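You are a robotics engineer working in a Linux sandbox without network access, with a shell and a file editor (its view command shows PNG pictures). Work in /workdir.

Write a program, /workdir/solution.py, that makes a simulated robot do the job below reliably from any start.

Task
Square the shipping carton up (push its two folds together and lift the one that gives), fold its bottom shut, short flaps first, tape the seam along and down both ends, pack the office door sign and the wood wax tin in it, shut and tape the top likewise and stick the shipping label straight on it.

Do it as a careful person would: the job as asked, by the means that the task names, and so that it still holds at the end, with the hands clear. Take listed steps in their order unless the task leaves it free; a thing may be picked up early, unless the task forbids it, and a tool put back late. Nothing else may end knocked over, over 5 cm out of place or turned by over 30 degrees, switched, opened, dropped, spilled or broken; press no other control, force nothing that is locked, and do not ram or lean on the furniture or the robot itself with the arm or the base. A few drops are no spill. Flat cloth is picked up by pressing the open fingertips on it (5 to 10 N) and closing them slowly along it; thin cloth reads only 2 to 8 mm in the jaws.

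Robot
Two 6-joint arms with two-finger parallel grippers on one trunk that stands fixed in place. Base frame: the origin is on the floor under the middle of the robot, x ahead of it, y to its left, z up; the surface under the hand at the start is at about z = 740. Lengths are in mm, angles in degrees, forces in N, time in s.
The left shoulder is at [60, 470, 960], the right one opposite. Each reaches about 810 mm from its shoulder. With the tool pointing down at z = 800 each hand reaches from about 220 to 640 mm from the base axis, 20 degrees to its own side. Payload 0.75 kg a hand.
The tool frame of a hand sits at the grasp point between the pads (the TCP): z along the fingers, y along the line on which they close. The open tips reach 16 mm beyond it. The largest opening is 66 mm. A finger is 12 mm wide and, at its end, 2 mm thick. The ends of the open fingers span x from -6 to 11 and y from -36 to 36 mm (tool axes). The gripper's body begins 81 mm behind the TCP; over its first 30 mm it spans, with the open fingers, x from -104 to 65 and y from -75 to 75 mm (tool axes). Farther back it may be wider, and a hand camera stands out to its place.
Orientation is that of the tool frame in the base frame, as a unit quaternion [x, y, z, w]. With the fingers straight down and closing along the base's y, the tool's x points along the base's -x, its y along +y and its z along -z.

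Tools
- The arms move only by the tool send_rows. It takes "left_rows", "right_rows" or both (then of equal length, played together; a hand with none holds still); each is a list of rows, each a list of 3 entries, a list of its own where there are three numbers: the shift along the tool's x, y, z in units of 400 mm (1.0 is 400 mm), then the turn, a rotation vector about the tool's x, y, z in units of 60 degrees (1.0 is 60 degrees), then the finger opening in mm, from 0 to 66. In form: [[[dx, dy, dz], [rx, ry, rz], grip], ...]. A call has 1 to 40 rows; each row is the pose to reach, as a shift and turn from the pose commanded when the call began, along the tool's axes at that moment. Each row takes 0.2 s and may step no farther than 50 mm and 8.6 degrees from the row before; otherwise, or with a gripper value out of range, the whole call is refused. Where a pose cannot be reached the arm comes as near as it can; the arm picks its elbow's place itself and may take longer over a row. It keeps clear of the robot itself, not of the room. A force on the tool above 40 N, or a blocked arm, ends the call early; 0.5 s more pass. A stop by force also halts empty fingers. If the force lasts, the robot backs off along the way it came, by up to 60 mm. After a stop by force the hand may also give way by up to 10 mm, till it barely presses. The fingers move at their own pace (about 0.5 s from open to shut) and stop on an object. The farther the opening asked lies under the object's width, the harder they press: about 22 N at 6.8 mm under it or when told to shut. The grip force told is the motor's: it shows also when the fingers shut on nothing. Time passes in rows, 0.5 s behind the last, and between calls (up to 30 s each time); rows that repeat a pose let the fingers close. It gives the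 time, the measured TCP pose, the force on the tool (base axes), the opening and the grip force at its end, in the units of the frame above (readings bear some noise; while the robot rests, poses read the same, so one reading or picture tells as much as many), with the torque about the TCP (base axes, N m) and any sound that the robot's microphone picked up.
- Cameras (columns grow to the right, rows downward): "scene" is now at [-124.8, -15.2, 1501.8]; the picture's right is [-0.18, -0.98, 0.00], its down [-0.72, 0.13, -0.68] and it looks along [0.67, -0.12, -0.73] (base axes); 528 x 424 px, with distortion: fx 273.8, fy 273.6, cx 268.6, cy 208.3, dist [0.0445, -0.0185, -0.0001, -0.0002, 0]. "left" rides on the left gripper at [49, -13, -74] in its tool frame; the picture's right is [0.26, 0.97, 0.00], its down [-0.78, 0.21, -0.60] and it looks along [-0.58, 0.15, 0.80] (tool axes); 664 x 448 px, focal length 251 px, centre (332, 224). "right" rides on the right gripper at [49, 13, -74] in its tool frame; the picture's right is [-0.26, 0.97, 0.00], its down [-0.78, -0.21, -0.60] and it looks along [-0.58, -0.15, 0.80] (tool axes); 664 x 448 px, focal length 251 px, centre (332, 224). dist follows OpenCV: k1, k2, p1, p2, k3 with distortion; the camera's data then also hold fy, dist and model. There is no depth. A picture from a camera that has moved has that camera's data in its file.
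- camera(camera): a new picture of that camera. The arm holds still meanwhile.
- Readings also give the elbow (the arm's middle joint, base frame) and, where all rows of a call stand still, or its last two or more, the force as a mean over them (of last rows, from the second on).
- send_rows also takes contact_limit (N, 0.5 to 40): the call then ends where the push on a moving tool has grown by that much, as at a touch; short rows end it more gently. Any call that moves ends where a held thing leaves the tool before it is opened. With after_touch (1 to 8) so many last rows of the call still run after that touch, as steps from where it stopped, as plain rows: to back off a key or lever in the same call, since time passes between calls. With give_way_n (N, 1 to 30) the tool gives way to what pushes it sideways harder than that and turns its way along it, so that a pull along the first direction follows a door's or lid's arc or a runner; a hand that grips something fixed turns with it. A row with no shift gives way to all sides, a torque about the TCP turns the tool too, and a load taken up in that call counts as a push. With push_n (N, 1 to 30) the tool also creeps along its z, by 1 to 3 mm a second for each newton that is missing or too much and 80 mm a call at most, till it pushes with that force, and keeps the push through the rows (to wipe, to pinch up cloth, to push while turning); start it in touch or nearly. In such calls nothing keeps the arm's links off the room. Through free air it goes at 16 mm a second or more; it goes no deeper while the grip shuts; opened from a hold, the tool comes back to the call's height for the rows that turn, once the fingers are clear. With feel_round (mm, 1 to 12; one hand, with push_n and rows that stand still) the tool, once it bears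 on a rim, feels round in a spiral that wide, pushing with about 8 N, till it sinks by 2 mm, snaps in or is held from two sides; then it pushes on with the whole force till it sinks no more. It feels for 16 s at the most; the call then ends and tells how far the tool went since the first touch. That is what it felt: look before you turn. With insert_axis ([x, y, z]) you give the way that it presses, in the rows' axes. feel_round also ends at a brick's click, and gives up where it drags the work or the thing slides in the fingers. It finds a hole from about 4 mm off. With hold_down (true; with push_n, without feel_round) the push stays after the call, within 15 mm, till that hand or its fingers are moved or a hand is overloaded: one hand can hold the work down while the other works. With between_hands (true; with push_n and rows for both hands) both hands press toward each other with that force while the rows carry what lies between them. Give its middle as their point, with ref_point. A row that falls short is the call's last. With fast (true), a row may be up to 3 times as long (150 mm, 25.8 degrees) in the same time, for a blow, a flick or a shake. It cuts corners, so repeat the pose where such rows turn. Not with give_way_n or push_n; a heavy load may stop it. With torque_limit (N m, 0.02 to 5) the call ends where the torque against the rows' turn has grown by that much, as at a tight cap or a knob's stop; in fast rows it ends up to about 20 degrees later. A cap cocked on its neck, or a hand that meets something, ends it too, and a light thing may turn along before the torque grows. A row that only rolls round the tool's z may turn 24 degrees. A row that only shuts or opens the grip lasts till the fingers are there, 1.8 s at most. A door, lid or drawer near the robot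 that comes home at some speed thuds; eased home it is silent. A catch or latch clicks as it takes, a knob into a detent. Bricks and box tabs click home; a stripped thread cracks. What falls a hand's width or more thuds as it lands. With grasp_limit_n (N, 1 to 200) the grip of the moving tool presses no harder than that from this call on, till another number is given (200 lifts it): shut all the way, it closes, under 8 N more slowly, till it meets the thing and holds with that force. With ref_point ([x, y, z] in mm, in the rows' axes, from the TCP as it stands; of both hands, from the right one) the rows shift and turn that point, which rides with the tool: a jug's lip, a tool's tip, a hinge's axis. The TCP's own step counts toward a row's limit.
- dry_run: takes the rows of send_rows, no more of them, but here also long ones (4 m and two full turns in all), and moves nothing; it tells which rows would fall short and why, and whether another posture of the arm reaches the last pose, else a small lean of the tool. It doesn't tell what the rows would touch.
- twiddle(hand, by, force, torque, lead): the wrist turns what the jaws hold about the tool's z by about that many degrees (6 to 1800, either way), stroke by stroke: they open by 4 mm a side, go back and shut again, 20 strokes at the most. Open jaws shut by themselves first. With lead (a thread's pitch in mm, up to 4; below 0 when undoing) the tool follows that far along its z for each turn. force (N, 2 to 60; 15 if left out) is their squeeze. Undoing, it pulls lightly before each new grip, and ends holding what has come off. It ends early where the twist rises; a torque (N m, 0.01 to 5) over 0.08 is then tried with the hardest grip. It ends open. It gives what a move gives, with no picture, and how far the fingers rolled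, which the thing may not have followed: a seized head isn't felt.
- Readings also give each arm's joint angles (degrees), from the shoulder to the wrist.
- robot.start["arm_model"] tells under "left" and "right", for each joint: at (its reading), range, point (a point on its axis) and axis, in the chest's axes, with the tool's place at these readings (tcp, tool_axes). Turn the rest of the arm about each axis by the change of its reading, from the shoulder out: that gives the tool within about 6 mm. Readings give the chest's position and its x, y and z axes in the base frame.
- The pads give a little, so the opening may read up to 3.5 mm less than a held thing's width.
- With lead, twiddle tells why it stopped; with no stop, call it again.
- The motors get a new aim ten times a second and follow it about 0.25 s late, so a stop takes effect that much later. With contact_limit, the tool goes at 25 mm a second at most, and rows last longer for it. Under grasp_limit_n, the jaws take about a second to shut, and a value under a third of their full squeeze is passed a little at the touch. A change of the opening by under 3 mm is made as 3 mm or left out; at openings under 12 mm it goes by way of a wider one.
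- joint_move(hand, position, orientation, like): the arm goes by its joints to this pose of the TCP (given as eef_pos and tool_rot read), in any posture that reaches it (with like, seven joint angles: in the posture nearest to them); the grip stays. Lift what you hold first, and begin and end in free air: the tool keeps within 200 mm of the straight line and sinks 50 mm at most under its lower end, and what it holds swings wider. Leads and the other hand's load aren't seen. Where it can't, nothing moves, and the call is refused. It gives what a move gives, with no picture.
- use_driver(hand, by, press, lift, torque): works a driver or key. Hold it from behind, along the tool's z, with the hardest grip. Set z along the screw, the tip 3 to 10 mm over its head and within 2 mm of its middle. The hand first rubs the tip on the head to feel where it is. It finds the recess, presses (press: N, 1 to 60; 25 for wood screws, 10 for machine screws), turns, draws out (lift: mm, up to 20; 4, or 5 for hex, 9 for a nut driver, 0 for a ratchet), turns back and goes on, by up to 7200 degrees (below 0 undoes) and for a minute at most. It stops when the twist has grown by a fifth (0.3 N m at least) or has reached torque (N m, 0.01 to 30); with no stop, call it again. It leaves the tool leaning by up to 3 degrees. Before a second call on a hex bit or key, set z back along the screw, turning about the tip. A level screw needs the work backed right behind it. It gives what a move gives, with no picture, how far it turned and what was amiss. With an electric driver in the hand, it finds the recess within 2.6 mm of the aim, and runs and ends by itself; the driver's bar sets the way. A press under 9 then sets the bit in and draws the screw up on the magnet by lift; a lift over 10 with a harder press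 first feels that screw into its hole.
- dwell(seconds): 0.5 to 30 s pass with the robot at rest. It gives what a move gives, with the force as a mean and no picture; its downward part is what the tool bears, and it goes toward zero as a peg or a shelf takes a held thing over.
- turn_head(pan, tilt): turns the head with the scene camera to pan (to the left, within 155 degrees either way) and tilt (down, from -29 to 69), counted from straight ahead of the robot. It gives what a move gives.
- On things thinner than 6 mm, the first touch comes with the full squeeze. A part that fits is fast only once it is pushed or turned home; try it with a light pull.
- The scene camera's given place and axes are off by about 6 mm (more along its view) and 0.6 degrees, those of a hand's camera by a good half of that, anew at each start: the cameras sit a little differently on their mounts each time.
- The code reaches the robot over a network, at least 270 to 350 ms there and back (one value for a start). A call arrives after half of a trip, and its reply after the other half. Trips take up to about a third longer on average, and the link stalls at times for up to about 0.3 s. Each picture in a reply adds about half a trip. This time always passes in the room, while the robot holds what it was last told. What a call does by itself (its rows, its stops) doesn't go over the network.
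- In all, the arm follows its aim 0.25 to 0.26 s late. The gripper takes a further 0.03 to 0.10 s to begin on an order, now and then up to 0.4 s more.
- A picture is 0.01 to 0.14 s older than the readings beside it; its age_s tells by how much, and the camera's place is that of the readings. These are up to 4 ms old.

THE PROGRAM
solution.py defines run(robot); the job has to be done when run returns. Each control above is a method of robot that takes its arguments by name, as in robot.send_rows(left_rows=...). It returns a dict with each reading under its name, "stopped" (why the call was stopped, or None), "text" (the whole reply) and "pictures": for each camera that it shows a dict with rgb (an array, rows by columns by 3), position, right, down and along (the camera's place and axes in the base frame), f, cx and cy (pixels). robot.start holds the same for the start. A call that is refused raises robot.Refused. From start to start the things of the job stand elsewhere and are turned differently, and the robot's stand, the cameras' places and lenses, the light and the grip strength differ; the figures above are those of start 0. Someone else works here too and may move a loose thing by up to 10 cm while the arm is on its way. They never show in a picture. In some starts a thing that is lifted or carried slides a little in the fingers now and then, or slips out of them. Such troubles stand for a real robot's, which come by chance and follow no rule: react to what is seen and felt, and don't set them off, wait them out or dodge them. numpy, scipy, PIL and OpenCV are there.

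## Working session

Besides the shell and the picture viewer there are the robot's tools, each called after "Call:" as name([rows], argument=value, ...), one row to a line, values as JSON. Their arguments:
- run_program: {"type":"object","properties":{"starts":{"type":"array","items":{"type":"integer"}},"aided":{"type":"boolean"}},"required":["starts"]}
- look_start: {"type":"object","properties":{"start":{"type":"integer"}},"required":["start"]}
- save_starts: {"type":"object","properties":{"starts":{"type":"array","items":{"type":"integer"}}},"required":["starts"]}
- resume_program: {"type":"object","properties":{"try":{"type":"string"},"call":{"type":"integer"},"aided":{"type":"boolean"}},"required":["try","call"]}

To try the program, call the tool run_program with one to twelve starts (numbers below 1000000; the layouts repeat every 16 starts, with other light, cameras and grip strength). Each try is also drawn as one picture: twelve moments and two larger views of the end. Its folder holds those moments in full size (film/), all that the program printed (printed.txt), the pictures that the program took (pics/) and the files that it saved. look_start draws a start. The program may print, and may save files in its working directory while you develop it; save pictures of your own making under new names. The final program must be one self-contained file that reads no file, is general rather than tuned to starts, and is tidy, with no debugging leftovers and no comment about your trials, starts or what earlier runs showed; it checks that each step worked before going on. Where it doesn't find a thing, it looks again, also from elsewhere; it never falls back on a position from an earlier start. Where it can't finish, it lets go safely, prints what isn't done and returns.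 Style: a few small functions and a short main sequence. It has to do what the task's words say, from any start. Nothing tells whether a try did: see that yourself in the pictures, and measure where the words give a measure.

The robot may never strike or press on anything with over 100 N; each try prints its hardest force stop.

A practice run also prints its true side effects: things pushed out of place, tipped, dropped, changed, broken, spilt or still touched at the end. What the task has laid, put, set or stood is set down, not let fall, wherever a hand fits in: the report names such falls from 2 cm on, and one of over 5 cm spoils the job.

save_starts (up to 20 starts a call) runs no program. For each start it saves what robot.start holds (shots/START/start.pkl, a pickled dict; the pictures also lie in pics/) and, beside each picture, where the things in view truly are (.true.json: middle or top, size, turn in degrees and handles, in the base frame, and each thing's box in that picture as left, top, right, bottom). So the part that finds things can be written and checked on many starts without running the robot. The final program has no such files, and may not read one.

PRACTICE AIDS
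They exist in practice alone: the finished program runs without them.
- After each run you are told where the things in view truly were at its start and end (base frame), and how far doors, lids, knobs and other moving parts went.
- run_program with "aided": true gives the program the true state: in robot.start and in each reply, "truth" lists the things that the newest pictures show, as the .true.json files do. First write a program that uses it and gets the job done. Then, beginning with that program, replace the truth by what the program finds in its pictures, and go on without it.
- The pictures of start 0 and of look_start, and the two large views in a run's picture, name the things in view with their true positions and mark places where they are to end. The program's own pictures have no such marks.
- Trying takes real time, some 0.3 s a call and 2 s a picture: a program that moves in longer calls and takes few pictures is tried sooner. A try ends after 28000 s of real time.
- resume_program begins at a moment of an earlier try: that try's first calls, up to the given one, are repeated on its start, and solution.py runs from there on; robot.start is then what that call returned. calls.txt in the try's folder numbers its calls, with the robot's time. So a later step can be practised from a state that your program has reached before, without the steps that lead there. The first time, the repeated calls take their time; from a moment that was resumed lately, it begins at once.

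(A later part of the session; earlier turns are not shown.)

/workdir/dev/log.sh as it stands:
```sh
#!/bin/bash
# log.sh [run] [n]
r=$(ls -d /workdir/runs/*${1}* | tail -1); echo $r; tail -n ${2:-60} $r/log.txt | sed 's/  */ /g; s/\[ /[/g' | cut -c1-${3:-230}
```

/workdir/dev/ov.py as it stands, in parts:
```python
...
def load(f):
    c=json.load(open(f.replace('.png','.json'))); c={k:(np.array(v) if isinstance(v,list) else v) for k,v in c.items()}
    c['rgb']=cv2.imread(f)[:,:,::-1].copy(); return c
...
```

View /tmp/m.png

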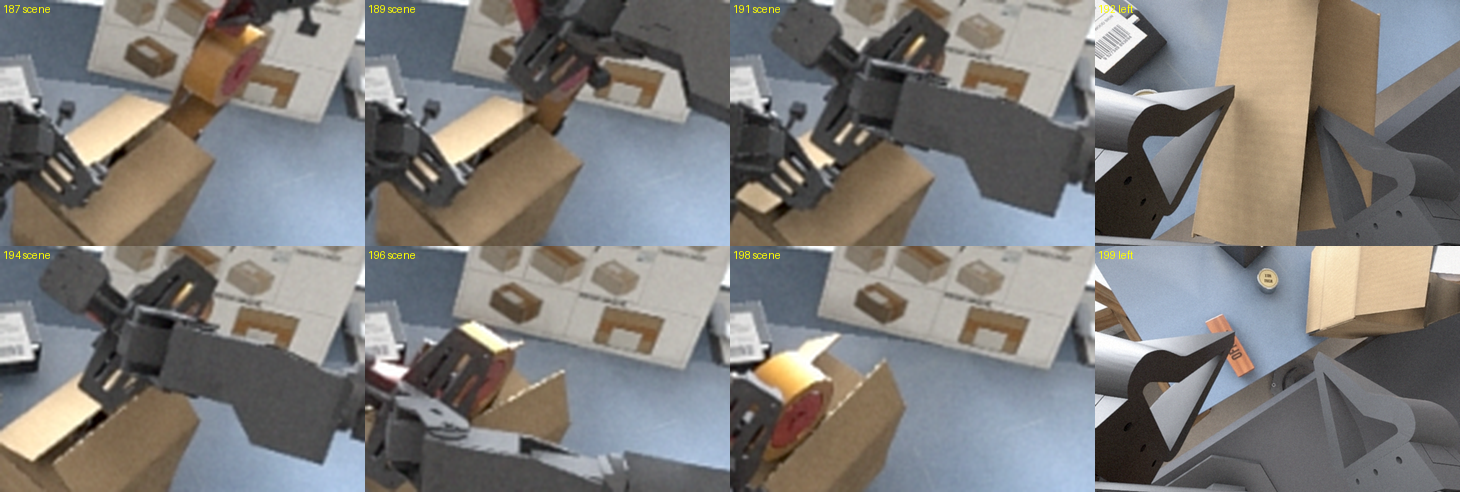

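```bash
cd /workdir; ls; ls dev; ls runs | tail -20; cat dev/core.py
```

```text
dev
pics
runs
shots
solution.py
start0
cal.py
cal2.py
core.py
dbg.py
e1.py
e2.py
e3.py
e4.py
e5.py
e6.py
e7.py
e8.py
g1.py
job.py
l.sh
lay.py
lib0.py
lib1.py
log.sh
m1.py
m2.py
mk.py
mont.py
motion.py
off.py
ov.py
parts.txt
show.py
014_start8
015_start8
016_start11
017_start11
018_start11
019_start11
020_start11
021_start9
022_start9
023_start9
024_start9
025_start9
026_start9
027_start9
028_start9
029_start9
030_start9
031_start9
032_start9
033_start9
import cv2
import numpy as np
from scipy.ndimage import gaussian_filter1d, map_coordinates
from scipy.optimize import least_squares
from scipy.spatial.transform import Rotation

HANDS = ('left', 'right')
X, Y, Z = np.eye(3)
TABLE = 740.0
TIP = 16.0


class Trouble(Exception):
    """A step failed and the job can't go on."""


# ---------------------------------------------------------------- geometry

def V(*a):
    return np.array(a, float)


def norm(v):
    return float(np.linalg.norm(v))


def unit(v):
    return np.asarray(v, float) / norm(v)


def cos(deg):
    return np.cos(np.radians(deg))


def sin(deg):
    return np.sin(np.radians(deg))


def wrap(deg, period=360):
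    return (deg + period / 2) % period - period / 2


def heading(v):
    return float(np.degrees(np.arctan2(v[1], v[0])))


def bearing(deg):
    return V(cos(deg), sin(deg), 0)


def turn_by(vec):
    return cv2.Rodrigues(np.radians(np.asarray(vec, float)))[0]


def turn_of(R):
    return np.degrees(Rotation.from_matrix(R).as_rotvec())


def rot(axis, deg):
    return turn_by(unit(axis) * deg)


def frame(z, y):
    """Tool axes with the fingers along z, closing as nearly along y as can be."""
    z = unit(z)
    y = unit(y - z * (y @ z))
    return np.column_stack([np.cross(y, z), y, z])


DOWN = frame(-Z, Y)


# ---------------------------------------------------------------- arm model

SHOULDER = {'left': V(60, 470, 960), 'right': V(60, -470, 960)}
MIRROR = {'left': -1, 'right': 1}
FLANGE = frame(X, Y)
LOW, HIGH = V(-170, -100, 20, -172, -102, -172), V(170, 68.5, 170, 172, 123, 172)


def links(hand, q):
    """Elbow, wrist, TCP and tool axes at the joint angles q."""
    s = MIRROR[hand]
    waist = rot(Z, s * q[0])
    elbow = SHOULDER[hand] + waist @ rot(Y, q[1]) @ V(60, 0, 300)
    R = waist @ rot(Y, q[1] + q[2] - 90)
    wrist = elbow + 300 * R[:, 0]
    R = R @ rot(X, s * q[3]) @ rot(Y, q[4]) @ rot(X, s * q[5])
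    return elbow, wrist, wrist + 200 * R[:, 0], R @ FLANGE


def forward(hand, q):
    return links(hand, q)[2:]


def inverse(hand, p, R, bend):
    """Joint angles for a tool pose, with the wrist bent down (bend 1) or up (-1); None beyond reach."""
    s, w = MIRROR[hand], p - 200 * R[:, 2] - SHOULDER[hand]
    d, upper, kink = norm(w), np.hypot(60, 300), np.arctan2(60, 300)
    if not 20 < d < upper + 300:
        return None
    q0 = heading(w)
    q1 = np.degrees(np.arctan2(norm(w[:2]), w[2]) - np.arccos((upper ** 2 + d * d - 9e4) / (2 * upper * d)) - kink)
    q2 = 180 - np.degrees(np.arccos((upper ** 2 + 9e4 - d * d) / (600 * upper)) - kink)
    M = (rot(Z, q0) @ rot(Y, q1 + q2 - 90)).T @ R @ FLANGE.T
    a, b, c = np.degrees([np.arctan2(bend * M[1, 0], -bend * M[2, 0]), np.arccos(np.clip(M[0, 0], -1, 1)),
                          np.arctan2(bend * M[0, 1], bend * M[0, 2])])
    return V(s * q0, q1, q2, s * a, bend * b, s * c)


def ease(hand, poses, bend=1):
    """How far (degrees, or twice as many mm) a path stays from the arm's limits and from a straight wrist."""
    least, last = 99.0, None
    for p, R, *_ in poses:
        q = inverse(hand, p, R, bend)
        spare = (602 - norm(p - 200 * R[:, 2] - SHOULDER[hand])) / 2
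        if q is None:
            return min(spare, -1)
        if last is not None and np.abs(q - last).max() > 170:
            return -50
        least, last = min(least, spare, (q - LOW).min(), (HIGH - q).min(), abs(q[4]) - 8), q
    return least
```

```bash
cd /workdir; cat dev/motion.py; cat dev/job.py
```

```text
# ---------------------------------------------------------------- motion

class Arm:
    """One arm. Poses are true ones: the calibrated joint offsets are taken out on the way to the motors."""

    def __init__(self, hand, reading):
        self.hand = hand
        self.offsets = np.zeros(6)
        self.mount = np.zeros(6)
        self.read(reading)
        self.sent = self.raw
        self.aim = self.pose
        self.trim = np.zeros(6)
        self.grip = float(np.clip(self.width, 0, 66))

    def read(self, reading):
        get = lambda name: reading[self.hand + '_' + name]
        self.raw = V(*get('eef_pos')), Rotation.from_quat(get('tool_rot')).as_matrix()
        self.q = np.delete(V(*get('joint angles')), 2)
        self.force, self.width, self.bend = V(*get('force')), get('width'), 1 if self.q[4] > 0 else -1

    def shifted(self, pose, sign):
        q = inverse(self.hand, *pose, self.bend)
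        if q is None:
            raise Trouble('the %s hand cannot reach %s' % (self.hand, pose[0].round()))
        return forward(self.hand, q + sign * self.offsets)

    @property
    def pose(self):
        return self.shifted(self.raw, 1)

    def command(self, p, R):
        p, R = self.shifted((p, R), -1)
        return p + self.trim[:3], turn_by(self.trim[3:]) @ R

    def adopt(self, sent):
        """The robot has set the commanded pose by itself."""
        self.sent = sent
        self.aim = self.shifted((sent[0] - self.trim[:3], turn_by(-self.trim[3:]) @ sent[1]), 1)

    def miss(self):
        p, R = self.pose
        return np.r_[self.aim[0] - p, turn_of(self.aim[1] @ R.T)]

    def arc(self, p, R, grip=None):
        """Waypoints of a move that is straight in joint space."""
        q0, q1 = inverse(self.hand, *self.aim, self.bend), inverse(self.hand, p, R, self.bend)
        if q1 is None:
            raise Trouble('the %s hand cannot reach %s' % (self.hand, p.round()))
        n = int(np.abs(q1 - q0).max() / 5) + 1
        return [(*forward(self.hand, q0 + (q1 - q0) * k / n), grip) for k in range(1, n + 1)]


def between(a, b, t):
    return a[0] + (b[0] - a[0]) * t, a[1] @ turn_by(turn_of(a[1].T @ b[1]) * t)


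def row(base, pose, grip):
    return [list(base[1].T @ (pose[0] - base[0]) / 400), list(turn_of(base[1].T @ pose[1]) / 60), float(grip)]


class Bot:
    def __init__(self, robot):
        self.robot = robot
        self.reply = robot.start
        self.arms = {hand: Arm(hand, robot.start) for hand in HANDS}
        self.left, self.right = self.arms.values()

    def call(self, name, **args):
        self.reply = getattr(self.robot, name)(**args)
        if 'left_eef_pos' in self.reply:
            for arm in self.arms.values():
                arm.read(self.reply)
        return self.reply

    def sample(self, paths, step, turn):
        """Cuts waypoints (place[, axes[, opening]]; None keeps one) into rows that the hands play together."""
        now = {h: (*self.arms[h].aim, self.arms[h].grip) for h in paths}
        dense = {h: [] for h in paths}
        for k in range(max(map(len, paths.values()))):
            goal = {}
            for h, path in paths.items():
                given = (*path[min(k, len(path) - 1)], None, None)
                goal[h] = tuple(old if new is None else new for old, new in zip(now[h], given))
            n = max(max(norm(goal[h][0] - now[h][0]) / step, norm(turn_of(now[h][1].T @ goal[h][1])) / turn)
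                    for h in paths)
            n = max(1, int(np.ceil(n)))
            for h in paths:
                dense[h] += [(*between(now[h], goal[h], i / n), goal[h][2]) for i in range(1, n + 1)]
            now = goal
        return dense

    def move(self, step=30, turn=6.5, hold=0, **args):
        """Moves the named hands through their waypoints. True if nothing stopped them."""
        paths = {h: args.pop(h) for h in HANDS if h in args}
        dense = self.sample({h: p if isinstance(p, list) else [p] for h, p in paths.items()}, step, turn)
        dense = {h: d + d[-1:] * hold for h, d in dense.items()}
        while next(iter(dense.values())):
            n = min(40, len(next(iter(dense.values()))))
            for h, d in dense.items():
                wide = [k for k in range(1, n) if norm(turn_of(self.arms[h].aim[1].T @ d[k][1])) > 100]
                n = min([n] + wide)
            if not self.play({h: d[:n] for h, d in dense.items()}, args):
                return False
            dense = {h: d[n:] for h, d in dense.items()}
        return True

    def play(self, dense, options):
        sent = {h: [self.arms[h].sent] + [self.arms[h].command(p, R) for p, R, _ in d] for h, d in dense.items()}
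        rows = {h + '_rows': [row(s[0], pose, w[2]) for pose, w in zip(s[1:], dense[h])] for h, s in sent.items()}
        reply = self.call('send_rows', **rows, **options)
        stopped, short = reply['stopped'] or '', 'out of reach' in reply['text']
        for h, s in sent.items():
            arm = self.arms[h]
            arm.grip = dense[h][-1][2]
            if 'as far along' in stopped:
                k = int(stopped.split('row ')[1].split()[0])
                line = s[k][0] - s[k - 1][0]
                arm.adopt(between(s[k - 1], s[k], (arm.raw[0] - s[k - 1][0]) @ line / max(line @ line, 1e-6)))
            elif stopped or short:
                arm.adopt(arm.raw)
            else:
                arm.sent, arm.aim = s[-1], dense[h][-1][:2]
        return not (stopped or short)

    def fly(self, bends=None, **goals):
        """Moves through free air, straight in joint space."""
        for h, goal in goals.items():
            bend = (bends or {}).get(h, 1)
            if bend != self.arms[h].bend:
                self.swing(h, *goal[:2], bend)
        paths = {h: self.arms[h].arc(*goal) for h, goal in goals.items()}
        if not self.move(step=40, **paths):
            raise Trouble('an arm was stopped on its way')

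    def settle(self, *hands, tolerance=1.5, tries=3):
        """Takes out the sag and lag of the soft joints."""
        for _ in range(tries):
            off = [h for h in hands if norm(self.arms[h].miss() * V(1, 1, 1, 1.5, 1.5, 1.5)) > tolerance]
            if not off:
                return
            for h in off:
                self.arms[h].trim += np.clip(self.arms[h].miss() * V(1, 1, 1, .7, .7, .7), -V(9, 9, 9, 3, 3, 3), V(9, 9, 9, 3, 3, 3))
            self.move(**{h: self.arms[h].aim for h in off})

    def touch(self, hand, goal, force=6):
        """Moves toward the goal till something is felt. True if it was."""
        return not self.move(**{hand: goal}, contact_limit=force)

    def press(self, hand, way, force, rows=6):
        """Bears on what the hand touches with that force, and keeps the push."""
        arm = self.arms[hand]
        p, load = arm.raw[0], arm.force
        self.move(**{hand: (None,)}, hold=rows, push_n=force, insert_axis=list(arm.sent[1].T @ way))
        crept = (arm.raw[0] - p) @ way - (arm.force - load) @ way / 3.5
        arm.adopt((arm.sent[0] + way * crept, arm.sent[1]))

    def swing(self, hand, p, R, bend):
        """Goes by the joints, which may bend the wrist the other way, and makes the commanded pose a known one."""
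        arm = self.arms[hand]
        q = inverse(hand, p, R, bend) - arm.offsets
        arm.aim, arm.sent, arm.trim = (p, R), forward(hand, q), np.zeros(6)
        self.call('joint_move', hand=hand, position=list(arm.sent[0]), like=list(np.insert(q, 2, 0)),
                  orientation=list(Rotation.from_matrix(arm.sent[1]).as_quat()))

    def resync(self, hand):
        self.swing(hand, *self.arms[hand].aim, self.arms[hand].bend)

    def picture(self, name):
        return self.call('camera', camera=name)['pictures'][name]


def tip_at(p, R, grip=None):
    return p - TIP * R[:, 2], R, grip


# ---------------------------------------------------------------- the carton

PLATE = 185.0
REST = {'left': (V(230, 400, 1010), DOWN), 'right': (V(230, -420, 1010), DOWN)}


class Pose:
    """A place with level axes: u at the heading yaw, v to its left, z up."""

    def __init__(self, x, y, yaw, z=TABLE):
        self.o, self.yaw = V(x, y, z), float(yaw)
        self.u, self.v = bearing(yaw), bearing(yaw + 90)

    def __call__(self, u, v=0.0, z=0.0):
        return self.o + self.u * u + self.v * v + Z * z

    def local(self, points):
        return (np.asarray(points) - self.o) @ np.column_stack([self.u, self.v, Z])

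    def outline(self, u0, u1, v0, v1):
        corners = [self(u0, v0), self(u1, v0), self(u1, v1), self(u0, v1), self(u0, v0)]
        return np.vstack([np.linspace(a, b, int(norm(b - a) / 15) + 2) for a, b in zip(corners, corners[1:])])

    def gap(self, points, u0, u1, v0, v1):
        """Distance of the nearest point from a rectangle; negative inside."""
        u, v = self.local(points).T[:2]
        du, dv = np.maximum(u0 - u, u - u1), np.maximum(v0 - v, v - v1)
        return float((np.hypot(np.maximum(du, 0), np.maximum(dv, 0)) + np.minimum(np.maximum(du, dv), 0)).min())


def opening_tools(flat):
    return rot(flat.v, -33) @ frame(-Z, -flat.u), rot(flat.v, 33) @ frame(-Z, -flat.u)


def opening_room(flat, things, edge):
    """The least clearance that opening the carton has where it lies."""
    left, right = opening_tools(flat)
    tube = flat.outline(-245, 260, -127, 127)
    reach = min(602 - norm(flat(u, -25, z) - 216 * R[:, 2] - SHOULDER[h])
                for h, u, z, R in (('left', -128, 0, left), ('right', 284, 0, right), ('right', -20, 75, right)))
    return min(flat.gap(things, -250, 260, -127, 127), flat.gap(things, 260, 410, -100, 0), tube[:, 0].min() - PLATE,
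               min(flat(-140, -35)[0], flat(290, -35)[0]) - edge - 5, reach)


def opening_place(flat, things, edge):
    places = [Pose(x, y, yaw) for x in range(310, 520, 10) for y in range(-260, 30, 10) for yaw in range(-105, -59, 5)]
    return max(places, key=lambda p: min(opening_room(p, things, edge), 35) - norm(p(75) - flat(75)) / 40
               - abs(p.yaw - flat.yaw) / 8)


def drag(bot, flat, goal):
    """Slides the flat carton under the open fingertips."""
    def tools(hand, lean, roll):
        away = bearing(heading(flat(75) - SHOULDER[hand]))
        R = frame(-Z * cos(lean) + away * sin(lean), np.cross(Z, away) if lean else bearing(roll))
        return R, rot(Z, goal.yaw - flat.yaw) @ R

    R, end = max((tools('right', *c) for c in ((0, flat.yaw + 180), (15, 0), (30, 0))),
                 key=lambda t: min(12, ease('right', [tip_at(flat(75), t[0]), tip_at(goal(75), t[1])])))
    bot.fly(right=tip_at(flat(75, 0, 55), R, 66))
    bot.touch('right', tip_at(flat(75, 0, -8), R))
    z = bot.right.aim[0][2] + TIP * R[2, 2] - TABLE - 2.5
    bot.move(right=[tip_at(flat(75, 0, z), R), tip_at(goal(75, 0, z), end)], step=15, turn=3, hold=2)
    bot.move(right=(bot.right.pose[0] + Z * 70,))


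def square_up(bot, flat):
    """Pushes the folds together, lifts the right one and bends the tube past square, since it springs back."""
    u, left, right = flat.u, bot.left, bot.right
    RL, RR = opening_tools(flat)
    bot.fly(left=tip_at(flat(-128, -25, 90), RL, 0), right=tip_at(flat(284, -25, 90), RR, 14))
    bot.move(left=tip_at(flat(-128, -25, 24), RL), right=tip_at(flat(284, -25, 26), RR))
    bot.settle('left', 'right', tolerance=4, tries=1)
    bot.touch('left', tip_at(flat(-128, -25, -15), RL), 5)
    bot.touch('right', tip_at(flat(284, -25, -15), RR), 5)
    pl, pr = left.aim[0] - Z * 3, right.aim[0] - Z
    bot.move(left=[(pl + u * 15,), (pl + u * 32,)], right=[(pr - u * 20,), (pr - u * 58,)], step=5)
    hinge = right.pose[0] - u * 150 - Z * 3
    bot.move(right=(right.aim[0] + Z * 28,), step=3)

    def arc(angle, lead, radius=150):
        return hinge + u * (radius * cos(angle) - lead) + Z * radius * sin(angle),

    bot.move(right=[arc(15, 25), arc(20, 20), arc(25, 16)], step=6)
    leaning = rot(flat.v, -12) @ RL
    bot.move(left=tip_at(pl + u * 22 + RL[:, 2] * TIP + Z * 3, leaning), right=[arc(a, 14) for a in (35, 45, 55, 65)], step=8)
    bot.move(right=[arc(75, 8, 149), arc(82, 8, 148), arc(89, 8, 147)], step=6)
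    sent = right.sent
    bot.move(right=(None,), hold=6, push_n=12, insert_axis=list(sent[1].T @ -Z))
    p = left.aim[0]
    bot.move(left=[(p - u * 20 + Z * 6,), (p - u * 70 + Z * 60,), (p - u * 200 + Z * 220,)], step=12)
    for a in (120, 150):
        bot.move(right=[arc(k, 8, 147) for k in range(a - 27, a + 1, 3)], step=8)
    for a in (125, 100, 85):
        bot.move(right=[arc(k, 4, 149) for k in range(a + 20, a - 1, -5)], step=8)
    bot.move(right=[arc(80, 0, 165), arc(80, 0, 240)], step=10)
    bot.resync('right')


def clamp(hand, centre, axes, gap, lean, roll):
    """A hand's pose with the open fingertips before one of the carton's end walls."""
    u = axes[:, 0] * MIRROR[hand]
    out = rot(axes[:, 0], roll) @ axes[:, 2]
    return tip_at(centre + u * (116 + gap), frame(-u * cos(lean) - out * sin(lean), np.cross(out, u)), 66)


def tumble(bot, start, goal, way):
    """Takes the carton between both hands and turns it a quarter round its length."""
    def path(hand, lean, roll):
        def at(t, z, gap):
            centre = (start.o + (goal.o - start.o) * t) * V(1, 1, 0) + Z * z
            axes = rot(Z, start.yaw + (goal.yaw - start.yaw) * t) @ rot(X, way * 90 * t)
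            return clamp(hand, centre, axes, gap, lean, -way * roll)
        return ([at(0, start.o[2] + 140, 50), at(0, start.o[2], 25), at(0, start.o[2], -4)]
                + [at(t, TABLE + 170, -4) for t in np.linspace(0, 1, 9)]
                + [at(1, goal.o[2] + 12, -4), at(1, goal.o[2], 30), at(1, goal.o[2] + 150, 70)])

    paths = {h: max((path(h, lean, roll) for lean in (25, 15, 35) for roll in (70, 60, 80)),
                    key=lambda p: min(ease(h, p), 15)) for h in HANDS}
    part = lambda a, b: {h: p[a:b] for h, p in paths.items()}
    bot.fly(**{h: p[0] for h, p in paths.items()})
    bot.move(**part(1, 2))
    bot.settle(*HANDS, tolerance=3, tries=2)
    bot.move(**part(2, 3), step=6)
    for _ in range(3):
        slack = 17 - (bot.left.miss()[:3] - bot.right.miss()[:3]) @ start.u
        if abs(slack) < 3:
            break
        for h, p in paths.items():
            p[2:13] = [(q + unit(paths['right'][k + 2][0] - paths['left'][k + 2][0]) * 0 + axis * -MIRROR[h] * slack / 2, R, g)
                       for k, ((q, R, g), axis) in enumerate(zip(p[2:13], [start.u] + [bearing(a) for a in np.linspace(start.yaw, goal.yaw, 9)] + [goal.u]))]
        bot.move(**part(2, 3), step=6)
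    held = np.mean([bot.arms[h].miss()[2] for h in HANDS])
    bot.move(**part(3, 4), step=15)
    bot.move(**part(4, 8), step=20, turn=5)
    bot.picture('scene')
    bot.move(**part(8, 13), step=20, turn=5)
    down = {h: (a.aim[0] - Z * (12 - a.miss()[2] + held),) for h, a in bot.arms.items()}
    bot.move(**down, step=4)
    bot.move(**{h: (down[h][0] + goal.u * MIRROR[h] * 40,) for h in HANDS}, step=8)
    bot.move(**part(14, 15))


def stand_up(bot, tube, shift, goal):
    """Pinches the upper long flap at the near end and lets the carton hang from it, that end up."""
    def path(hand, flip, spin):
        def at(t, up=0, back=0, grip=0):
            pitch = 90 * min(1, t / .65)
            axes = rot(Z, tube.yaw + spin * t) @ rot(X, -pitch)
            centre = (tube.o + (goal.o - tube.o) * t) * V(1, 1, 0) + Z * (TABLE + np.interp(t, (0, .2, .55, .8, 1), (77, 150, 172, 150, 140)))
            bend = np.interp(t, (0, .1, 1), (8, 15, 15))
            p = centre + axes @ (V(shift, -50, 75) + rot(X, -bend) @ V(0, -66, 0))
            z = axes @ rot(X, -np.interp(t, (0, .2), (25, 15))) @ Y
            return p + Z * up - z * back, frame(z, np.cross(axes[:, 0], z) * flip), grip
        return [at(0, 70, 70, 60), at(0, -4, 50, 60), at(0, -4, 0, 60), at(0, 4)] + [at(t) for t in np.linspace(0, 1, 16)[1:]]

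    turn = wrap(goal.yaw - tube.yaw, 180)
    options = [(h, path(h, flip, spin)) for h in HANDS for flip in (1, -1) for spin in (turn, turn - 180, turn + 180)]
    P_(np.round([ease(*o) for o in options]))
    hand, way = max(options, key=lambda o: ease(*o))
    if bot is None:
        return
    arm = bot.arms[hand]
    bot.fly(**{hand: way[0]})
    bot.move(**{hand: way[1]})
    bot.settle(hand, tolerance=3, tries=2)
    bot.move(**{hand: way[2]}, step=12)
    bot.picture(hand)
    bot.move(**{hand: way[3]}, hold=3)
    bot.picture(hand)
    bot.move(**{hand: way[4:9]}, step=20, turn=5)
    bot.picture('scene')
    bot.move(**{hand: way[9:]}, step=20, turn=5)
    bot.picture('scene'); full()
    p, R = arm.aim
    level = rot(np.cross(R[:, 2], -Z), 12) @ R
    bot.move(**{hand: (p - Z * (14 - arm.miss()[2]) + (level - R)[:, 2] * 66 * -1, level)}, step=4, turn=2)
    bot.move(**{hand: (None, None, 40)}, hold=2)
    bot.move(**{hand: (arm.aim[0] + Z * 60,)})


def true_up(bot, box, angle, goal, over):
    """Pinches both short flaps, bends the carton past square and back, and sets it down at the goal."""
    def at(place, angle, z, grip):
        w = bearing(place.yaw + angle)
        return {h: (place(112 * MIRROR[h], 0, z) - w * 45 * MIRROR[h], frame(-Z, np.cross(w, Z) * flips[h]), grip) for h in HANDS}

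    def path(*stations):
        return {h: [at(*s)[h] for s in stations] for h in HANDS}

    z = 100
    options = {}
    for flip in (1, -1):
        flips = dict.fromkeys(HANDS, flip)
        options[flip] = {h: ease(h, p) for h, p in path((box, angle, z + 60, 0), (goal, 90, z, 0), (goal, over, z, 0)).items()}
    P_(options)
    flips = {h: max(options, key=lambda f: options[f][h]) for h in HANDS}
    bot.fly(**at(box, angle, z + 70, 50))
    bot.move(**at(box, angle, z, 50))
    bot.settle(*HANDS, tolerance=4, tries=1)
    bot.move(**at(box, angle, z, 0), hold=3)
    bot.move(**path((box, angle, z + 10, 0), (goal, 90, z + 10, 0)), step=10, turn=4)
    for a in np.arange(110, over + 1, 10):
        bot.move(**at(goal, a, z + 10, 0), turn=4)
    bot.picture('scene')
    bot.move(**path(*[(goal, a, z + 10, 0) for a in np.linspace(over, 90, 8)], (goal, 90, z, 0)), step=5, turn=4)
    bot.move(**at(goal, 90, z, 40), hold=2)
    bot.move(**at(goal, 90, z + 70, 40))


GRIP_POINT, ROLLER, PITCH = V(-46, -17, -5), V(141.5, -50.5, 0), 51


def gun_pose(box, u, z, slope):
    """The tool's pose with the gun's roller at (u, z) over the seam and its body rising at that slope."""
    x, y = box.u * cos(slope) - Z * sin(slope), box.u * sin(slope) + Z * cos(slope)
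    G = np.column_stack([x, y, np.cross(x, y)])
    return box(u, 0, z) + G @ (GRIP_POINT - ROLLER), G @ rot(Y, -PITCH) @ frame(-Z, -Y)


def take_gun(bot, gun):
    R, p = rot(gun.v, -33) @ frame(-Z, -gun.v), gun(-43.4, -17, 26)
    bot.fly(right=(p + Z * 110, R, 56))
    bot.move(right=(p + Z * 30,))
    bot.settle('right')
    bot.move(right=(p,), step=10)
    bot.move(right=(None, None, 0), hold=4)
    bot.move(right=[(p + Z * 60,), (p + Z * 300,)], step=15)
```

```bash
cd /workdir; cat dev/dbg.py; cat dev/m2.py; cat dev/mk.py; cat dev/l.sh; cat dev/show.py; cat dev/off.py
```

```text
# ---------------------------------------------------------------- DEV ONLY
import pickle as _pk, base64 as _b64
np.set_printoptions(precision=1, suppress=True, linewidth=170)
class _D: n=0; log={}; out=open('log.txt','w'); pics=[]; bot=None; truth=None; S={}; verbose=True
def P_(*a): print(*a,file=_D.out,flush=True)
def T(name):
    for x in _D.truth or []:
        if x['name']==name: return x
def tstate():
    o=[]
    for x in _D.truth or []:
        n=x['name']
        if n.startswith('shipping carton'):
            n=''.join(w[0] for w in n.split()[2:]) if 'back' not in n else 'B'+''.join(w[0] for w in n.split()[3:])
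            if 'now' in x:
                if abs(x['now'])>1: o.append('%s=%.0f'%(n,x['now']))
            elif n=='': o.insert(0,'C%s y%.0f t%s'%([int(v) for v in x['centre']],x['yaw'],x.get('tilt')))
        elif n=='red tape gun' and x.get('tilt',0)+abs(x['centre'][2]-769)>0: o.append('G%s y%.0f t%s'%([int(v) for v in x['centre']],x['yaw'],x.get('tilt')))
    return ' '.join(sorted(o))
def _mark():
    _D.log[_D.n]=_pk.dumps(({h:a.__dict__ for h,a in _D.bot.arms.items()},_D.S,_D.n))
    _pk.dump(_D.log,open('states.pkl','wb'))
_call=Bot.call
def call(self,name,**a):
    _D.bot=self
    if _D.n and (_D.n not in _D.log or True): _mark()
    r=_call(self,name,**a); _D.n+=1
    if r.get('truth'): _D.truth=r['truth']
    if name=='camera':
        _D.pics.append((_D.n,a['camera'],{k:v for k,v in r['pictures'][a['camera']].items() if k!='rgb'},{h:dict(x.__dict__) for h,x in self.arms.items()},_D.truth))
        _pk.dump(_D.pics,open('pics.pkl','wb')); cv2.imwrite('p%03d_%s.png'%(_D.n,a['camera']),r['pictures'][a['camera']]['rgb'][:,:,::-1])
        P_('#%d pic %s'%(_D.n,a['camera']),tstate())
    ex=[l for l in r['text'].split('\n') if not l.startswith(('left_','right_','chest','head','clock','left joints','right joints','taken','stops so','stopped'))]
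    if ex: P_('   !',' | '.join(ex)[:300])
    return r
Bot.call=call
_play=Bot.play
def play(self,dense,options):
    r=_play(self,dense,options); _mark()
    s='#%d %.0fs'%(_D.n,self.reply['clock'])
    for h in dense:
        a=self.arms[h]; m=-a.miss()
        s+=' %s%s e%s%s F%s w%.1f'%(h[0].upper(),a.pose[0].round().astype(int),m[:3].round().astype(int),m[3:].round().astype(int),a.force.round().astype(int),a.width)
    st=self.reply['stopped']
    P_(s,('STOP '+st[11:75]) if st else '',tstate())
    return r
Bot.play=play
def begin(robot):
    st=robot.start; extra=0
    if 'left_eef_pos' not in st:
        st=robot.dwell(seconds=.5); extra=1
        class W:
            start=st
            def __getattr__(s,k): return getattr(r0,k)
        r0=robot; robot=W()
    b=Bot(robot); _D.bot=b; _D.truth=st.get('truth')
    if globals().get('RESUME'):
        arms,S,_D.n=_pk.loads(_b64.b64decode(RESUME)); _D.S.update(S); _D.n+=extra
        for h in HANDS: b.arms[h].__dict__.update(arms[h])
    return b
def cframe():
    c=T('shipping carton inside'); u=bearing(c['yaw']); v=np.cross(Z,u)
    return V(*c['top'][:2],740)+v*45,u,v
def ang():
    for n in ('left wall','right wall','back wall'):
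        x=T('shipping carton '+n)
        if x: return x['now'] if n!='back wall' else 180-x['now']
def gun_in_tool(b):
    g=T('red tape gun')
    if not g or 'handles' not in g: return
    p,R=b.right.pose; C=R.T@(V(*g['centre'])-p); H=R.T@(V(*g['handles'][0])-p); d=C-H
    P_('    gun C',C,'H',H,'ang %.1f side %.1f'%(np.degrees(np.arctan2(d[2],abs(d[0]))),np.degrees(np.arcsin(d[1]/norm(d)))),'gf',b.reply.get('right_grasp_force'))
KNOWN={(415,-100):{'right':(-0.8,0.43,-1.0,1.46,1.9,-1.63),'left':(1.36,1.0,-.15,-3.79,.88,3.93)},
 8:{'left':(.35,-.91,.65,1.13,-2.81,2.28),'right':(.79,-.66,.72,-1.66,-1.16,1.87)},
 12:{'left':(.11,-.2,-1.26,-.23,.18,-1.42),'right':(0,-2.09,1.46,2.06,-2.58,4.48)}}
KNOWN[9]=KNOWN[(415,-100)]
def known(b,s):
    for h,a in b.arms.items(): a.offsets=V(*KNOWN[s][h]); a.adopt(a.sent)
def full():
    for x in _D.truth or []:
        if x['name'].startswith('shipping'): P_('     ',{k:v for k,v in x.items() if k not in('box','moves','shut_open')})
def tpose(name):
    x=T(name); return Pose(*x['centre'][:2],x['yaw'])
def tflat():
    o,u,v=cframe(); return Pose(o[0],o[1],heading(u))
def roller(b,box):
    g=T('red tape gun'); p,R=b.right.pose; G=R@(rot(Y,-PITCH)@frame(-Z,-Y)).T
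    s='    roller(model) %s'%box.local(p+G@(ROLLER-GRIP_POINT))
    if g and 'handles' in g: s+=' C_err %s H_err %s'%(G.T@(V(*g['centre'])-p)+GRIP_POINT, G.T@(V(*g['handles'][0])-p)+GRIP_POINT-V(-93.4,-17,0))
    P_(s,[x for x in _D.truth if 'tape' in x['name'] and 'gun' not in x['name']])
def run(robot):
    b=begin(robot); box=Pose(341.5,-55.5,-37,921); at=lambda *a:gun_pose(box,*a); L=b.left
    P_([round(ease('right',[at(*a)])) for a in ((190,90,80),(166,-50,100),(120,0,90),(95,4,50),(0,4,45),(-114,4,40),(-122,-55,35),(-122,-55,60))])
    b.picture('scene')
    b.move(right=at(166,-50,100)); b.settle('right'); roller(b,box)
    b.touch('right',at(110,-50,100),5); roller(b,box)
    b.move(right=at(106,-50,100),step=5); roller(b,box)
    b.move(right=at(106,-10,95),step=6); roller(b,box); b.picture('scene')
    b.move(right=[at(108,5,90),at(104,10,75),at(92,0,60)],step=6,turn=3); roller(b,box); b.picture('scene')
    b.move(right=at(50,-6,50),step=6); roller(b,box); b.picture('scene'); b.picture('left')
    b.move(left=[(L.aim[0]+Z*30-box.u*20,),(L.aim[0]+Z*40-box.u*120+box.v*60,),(V(230,330,1000),)],step=20); b.picture('scene')
    b.move(right=at(-30,-6,45),step=8); roller(b,box); b.picture('scene')
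    b.move(right=at(-105,-6,42),step=8); roller(b,box); b.picture('scene'); b.picture('left')
import sys,glob,pickle,base64,os
# mk.py main.py [run call]
a=sys.argv[1:]
parts=[p for p in open('/workdir/dev/parts.txt').read().split()]
src=''.join(open('/workdir/dev/'+p).read() for p in parts+['dbg.py',a[0]])
if len(a)>1:
    run=sorted(glob.glob('/workdir/runs/'+a[1]+'*'))[-1]
    src+='\nRESUME=%r\n'%base64.b64encode(pickle.load(open(run+'/states.pkl','rb'))[int(a[2])]).decode()
    print(run)
open('/workdir/solution.py','w').write(src); compile(src,'s','exec')
/workdir/dev/log.sh "$1" ${2:-75} ${3:-230} | sed "s/'shipping carton//; s/ w0.0//g; s/Bw=[0-9]* //; s/ rw=[0-9]*//; s/array//g; s/\]\[[-0-9 ]*\] F/] F/g; s/np.float64//g" | grep -v "^ *{\|pic "
import sys,glob,os,pickle,numpy as np
from PIL import Image, ImageDraw
sys.path.insert(0,'/workdir/dev'); from ov import proj
# show.py [run] [slice|n1,n2] [cols] [scale]
a=sys.argv[1:]
runs=sorted(glob.glob('/workdir/runs/*'))
run=runs[-1] if not a or a[0]=='-' else [r for r in runs if a[0] in os.path.basename(r)][-1]
ps=pickle.load(open(run+'/pics.pkl','rb'))
if len(a)>1 and a[1]!='-':
    ps=eval('ps[%s]'%a[1]) if ':' in a[1] else [p for p in ps if p[0] in [int(x) for x in a[1].split(',')]]
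cols=int(a[2]) if len(a)>2 else 3; sc=float(a[3]) if len(a)>3 else 0.7
w,h=int(664*sc),int(448*sc)
W=Image.new('RGB',(w*cols,h*((len(ps)+cols-1)//cols)))
for k,(n,name,c,*_) in enumerate(ps):
    im=Image.open(run+'/p%03d_%s.png'%(n,name)).convert('RGB').point(lambda v:255*(v/255)**.8)
    if name=='scene':
        u,v=proj(c,[[float(os.environ.get('CX',400)),float(os.environ.get('CY',-130)),float(os.environ.get('CZ',880))]])[0]; s=c['f']*float(os.environ.get('ZM',.45))
        im=im.crop((int(u-s),int(v-s*.675),int(u+s),int(v+s*.675)))
    elif c['down'][2]>0: im=im.rotate(180)
    im=im.resize((w,h),Image.LANCZOS)
    ImageDraw.Draw(im).text((3,3),'%d %s'%(n,name),fill=(255,255,0))
    W.paste(im,((k%cols)*w,(k//cols)*h))
W.save('/tmp/m.png'); print(run,len(ps))
import sys
src=''.join(open('/workdir/dev/'+p).read() for p in open('/workdir/dev/parts.txt').read().split())
exec(src); np.set_printoptions(precision=0,suppress=True,linewidth=170); P_=print
```

View /workdir/start0/pics/000_scene.png

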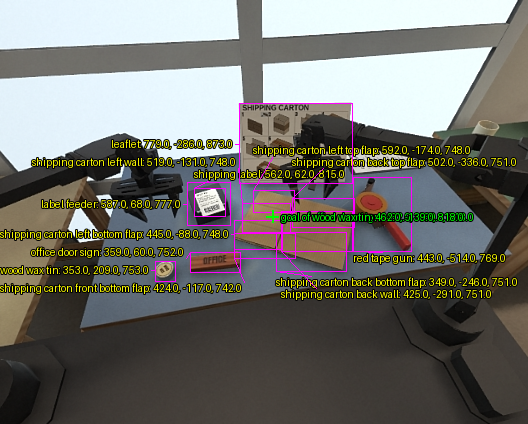

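```bash
cd /workdir; python3 dev/show.py 033 - 3 0.75; dev/l.sh 033; cat shots/9/pics/*scene.true.json | python3 -c "
import json,sys
d=json.load(sys.stdin)
for x in (d if isinstance(d,list) else d.get('things',d)): print(x)"
```

```text
/workdir/runs/033_start9 9
/workdir/runs/033_start9
[19, 47, 48, 51, 48, 13, 15, 38]
#181 359s R[526 -193 1060] e[-3 -2 11] F[-4 -2 -4] w21.7 Bbf=87 C[389, 4, 866] y143 t90 G[530, -204, 1012] y140 t91 fbf=81 lbf=95 lw=88 rbf=90
#182 360s R[529 -192 1051] e[0 -2 1] F[-4 -1 -4] w22.0 Bbf=87 C[389, 4, 866] y143 t90 G[533, -203, 1002] y144 t90 fbf=81 lbf=95 lw=88 rbf=90
#183 361s R[529 -192 1050] e[0 -1 0] F[-4 -2 -6] w22.0 Bbf=87 C[389, 4, 866] y143 t90 G[533, -202, 1002] y144 t90 fbf=81 lbf=95 lw=88 rbf=90
 roller(model) [165.7 -0.5 -49.3] C_err [-0.1 0.6 1.1] H_err [-0.2 0.7 1.3] []
#184 363s R[519 -179 1040] e[0 4 -10] F[-4 -1 -5] w22.0 STOP row 1 (right hand): the force on the tool changed by as much as Bbf=84 C[389, 3, 866] y144 t90 G[522, -189, 992] y149 t89 fbf=70 lbf=95 lw=88 rbf=90
 roller(model) [148.3 -0.5 -59. ] C_err [-0.4 0.3 0.6] H_err [-0.7 1.3 1.3] []
#185 366s R[498 -165 1031] e[16 -10 -18] F[8 0 -4] w22.0 Bbf=83 C[390, 3, 866] y144 t90 G[501, -178, 984] y153 t88 fbf=68 lbf=95 lw=88 rbf=90
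 roller(model) [126.9 -3.3 -68.8] C_err [-0.6 1.2 1.9] H_err [-0.8 1.8 1.9] []
#186 368s R[485 -154 1069] e[17 -8 -26] F[3 -2 -7] w22.0 Bbf=83 C[390, 3, 866] y144 t90 G[491, -170, 1022] y174 t87 fbf=67 lbf=95 lw=88 rbf=90
 roller(model) [124.6 -5.6 -35.5] C_err [-0. 1.4 2.1] H_err [-0.6 1.7 2.2] []
#188 375s R[388 -76 1095] e[22 -8 -5] F[5 -2 -2] w22.0 Bbf=83 Btf=-2 C[388, 1, 867] y142 t90 G[417, -110, 1066] y-40 t89 fbf=66 lbf=95 ltf=9 lw=89 rbf=89
 roller(model) [118.5 1.1 -3.7] C_err [1.3 5.1 3. ] H_err [1.3 3.4 3.8] []
#190 379s R[328 -31 1078] e[19 -7 -2] F[3 -5 -2] w22.0 Bbf=83 Btf=-3 C[351, 24, 866] y143 t90 G[361, -68, 1059] y-38 t90 fbf=67 lbf=95 ltf=9 lw=92 rbf=89
 roller(model) [74. 1.7 -5.3] C_err [0.7 7. 2.9] H_err [1.4 2.7 3.8] []
 ! left hand out of reach, approached as far as the arm can: row 18 (row 18: joint 6 at its end (1 is at the shoulder); short by 10.0 mm and 0.0 degrees)
#193 384s L[242 287 1000] e[9 3 2] F[0 -2 1] w66.1 Bbf=52 Btf=-4 C[349, 29, 867] y144 t90 G[359, -66, 1059] y-38 t90 fbf=67 lbf=95 lw=92 rbf=89
#195 388s R[239 34 1066] e[5 2 -5] F[-1 -4 -5] w21.7 Bbf=18 Btf=-4 C[325, 74, 879] y163 t95 G[274, -3, 1050] y-37 t91 fbf=48 lbf=102 lw=91 rbf=89
 roller(model) [-24.8 2.9 -9.3] C_err [1.7 6.6 3.4] H_err [1.5 5.4 4. ] []
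#197 392s R[179 84 1058] e[12 2 -7] F[2 -7 -5] w22.0 Bbf=34 Btf=-4 C[343, 61, 882] y148 t92 G[215, 46, 1045] y-38 t90 fbf=40 lbf=95 lw=91 rbf=88
 roller(model) [-94.5 4.4 -11.4] C_err [1.5 6.8 2.6] H_err [1.3 8.3 3.9] []
{'name': 'shipping carton', 'centre': [415.0, -100.0, 742.0], 'size': [220.0, 101.0, 4.0], 'yaw': -73.0, 'tilt': 0, 'foot_top_z': [740.0, 743.0]}
{'name': 'office door sign', 'centre': [335.0, 72.0, 752.0], 'size': [150.0, 45.0, 24.0], 'yaw': 10.0, 'tilt': 0, 'foot_top_z': [740.0, 764.0], 'box': [274, 220, 287, 254]}
{'name': 'shipping carton inside', 'top': [373.0, -113.0, 818.0], 'size': [208.0, 138.0], 'yaw': -73.0}
{'name': 'wood wax tin', 'centre': [390.0, 204.0, 753.0], 'size': [54.0, 54.0, 26.0], 'yaw': 66.0, 'tilt': 0, 'foot_top_z': [740.0, 766.0], 'box': [247, 212, 259, 226]}
{'name': 'shipping label', 'centre': [545.0, 128.0, 815.0], 'size': [76.0, 114.0, 0.0], 'yaw': -69.0, 'tilt': 0, 'foot_top_z': [814.0, 816.0], 'box': [269, 178, 289, 198]}
{'name': 'shipping carton left bottom flap', 'centre': [324.0, -92.0, 748.0], 'handles': [[302.0, -123.0, 749.0]], 'moves': 'turns', 'axis': [0.29, -0.96, 0.03], 'pivot': [360.0, -80.0, 748.0], 'now': 0.0, 'shut_open': [90.0, 0.0], 'box': [302, 237, 343, 258]}
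{'name': 'shipping carton front bottom flap', 'centre': [330.0, -126.0, 742.0], 'handles': [[291.0, -101.0, 742.0]], 'moves': 'turns', 'axis': [-0.29, 0.96, 0.0], 'pivot': [367.0, -115.0, 742.0], 'now': 0.0, 'shut_open': [90.0, 0.0], 'box': [302, 239, 361, 259]}
{'name': 'shipping carton left wall', 'centre': [405.0, -67.0, 748.0], 'moves': 'turns', 'axis': [-0.96, -0.29, 0.0], 'pivot': [427.0, -138.0, 749.0], 'now': 2.0, 'shut_open': [90.0, 0.0], 'box': [297, 218, 338, 241]}
{'name': 'shipping carton back bottom flap', 'centre': [374.0, -270.0, 751.0], 'handles': [[356.0, -312.0, 751.0]], 'moves': 'turns', 'axis': [0.29, -0.96, 0.0], 'pivot': [411.0, -258.0, 751.0], 'now': 0.0, 'shut_open': [90.0, 0.0], 'box': [339, 235, 401, 256]}
{'name': 'shipping carton back wall', 'centre': [459.0, -244.0, 751.0], 'moves': 'turns', 'axis': [-0.96, -0.29, 0.0], 'pivot': [491.0, -349.0, 749.0], 'now': 178.0, 'shut_open': [90.0, 0.0], 'box': [332, 215, 393, 239]}
{'name': 'shipping carton left top flap', 'centre': [486.0, -42.0, 748.0], 'handles': [[515.0, -33.0, 748.0]], 'moves': 'turns', 'axis': [-0.29, 0.96, -0.03], 'pivot': [450.0, -53.0, 748.0], 'now': 0.0, 'shut_open': [90.0, 0.0], 'box': [295, 205, 331, 221]}
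{'name': 'shipping carton front top flap', 'centre': [500.0, -74.0, 742.0], 'handles': [[529.0, -66.0, 742.0]], 'moves': 'turns', 'axis': [0.29, -0.96, 0.0], 'pivot': [464.0, -85.0, 742.0], 'now': 0.0, 'shut_open': [90.0, 0.0]}
{'name': 'shipping carton back top flap', 'centre': [544.0, -218.0, 751.0], 'handles': [[573.0, -209.0, 751.0]], 'moves': 'turns', 'axis': [-0.29, 0.96, 0.0], 'pivot': [508.0, -229.0, 751.0], 'now': 0.0, 'shut_open': [90.0, 0.0], 'box': [328, 202, 381, 218]}
{'name': 'label feeder', 'centre': [569.0, 138.0, 777.0], 'size': [120.0, 118.0, 75.0], 'yaw': -69.0, 'tilt': 0, 'foot_top_z': [740.0, 815.0], 'box': [263, 173, 293, 203]}
{'name': 'red tape gun', 'centre': [476.0, -457.0, 769.0], 'size': [307.0, 125.0, 58.0], 'yaw': 11.0, 'tilt': 0, 'foot_top_z': [740.0, 798.0], 'handles': [[388.0, -492.0, 769.0]], 'box': [396, 198, 447, 269]}
```

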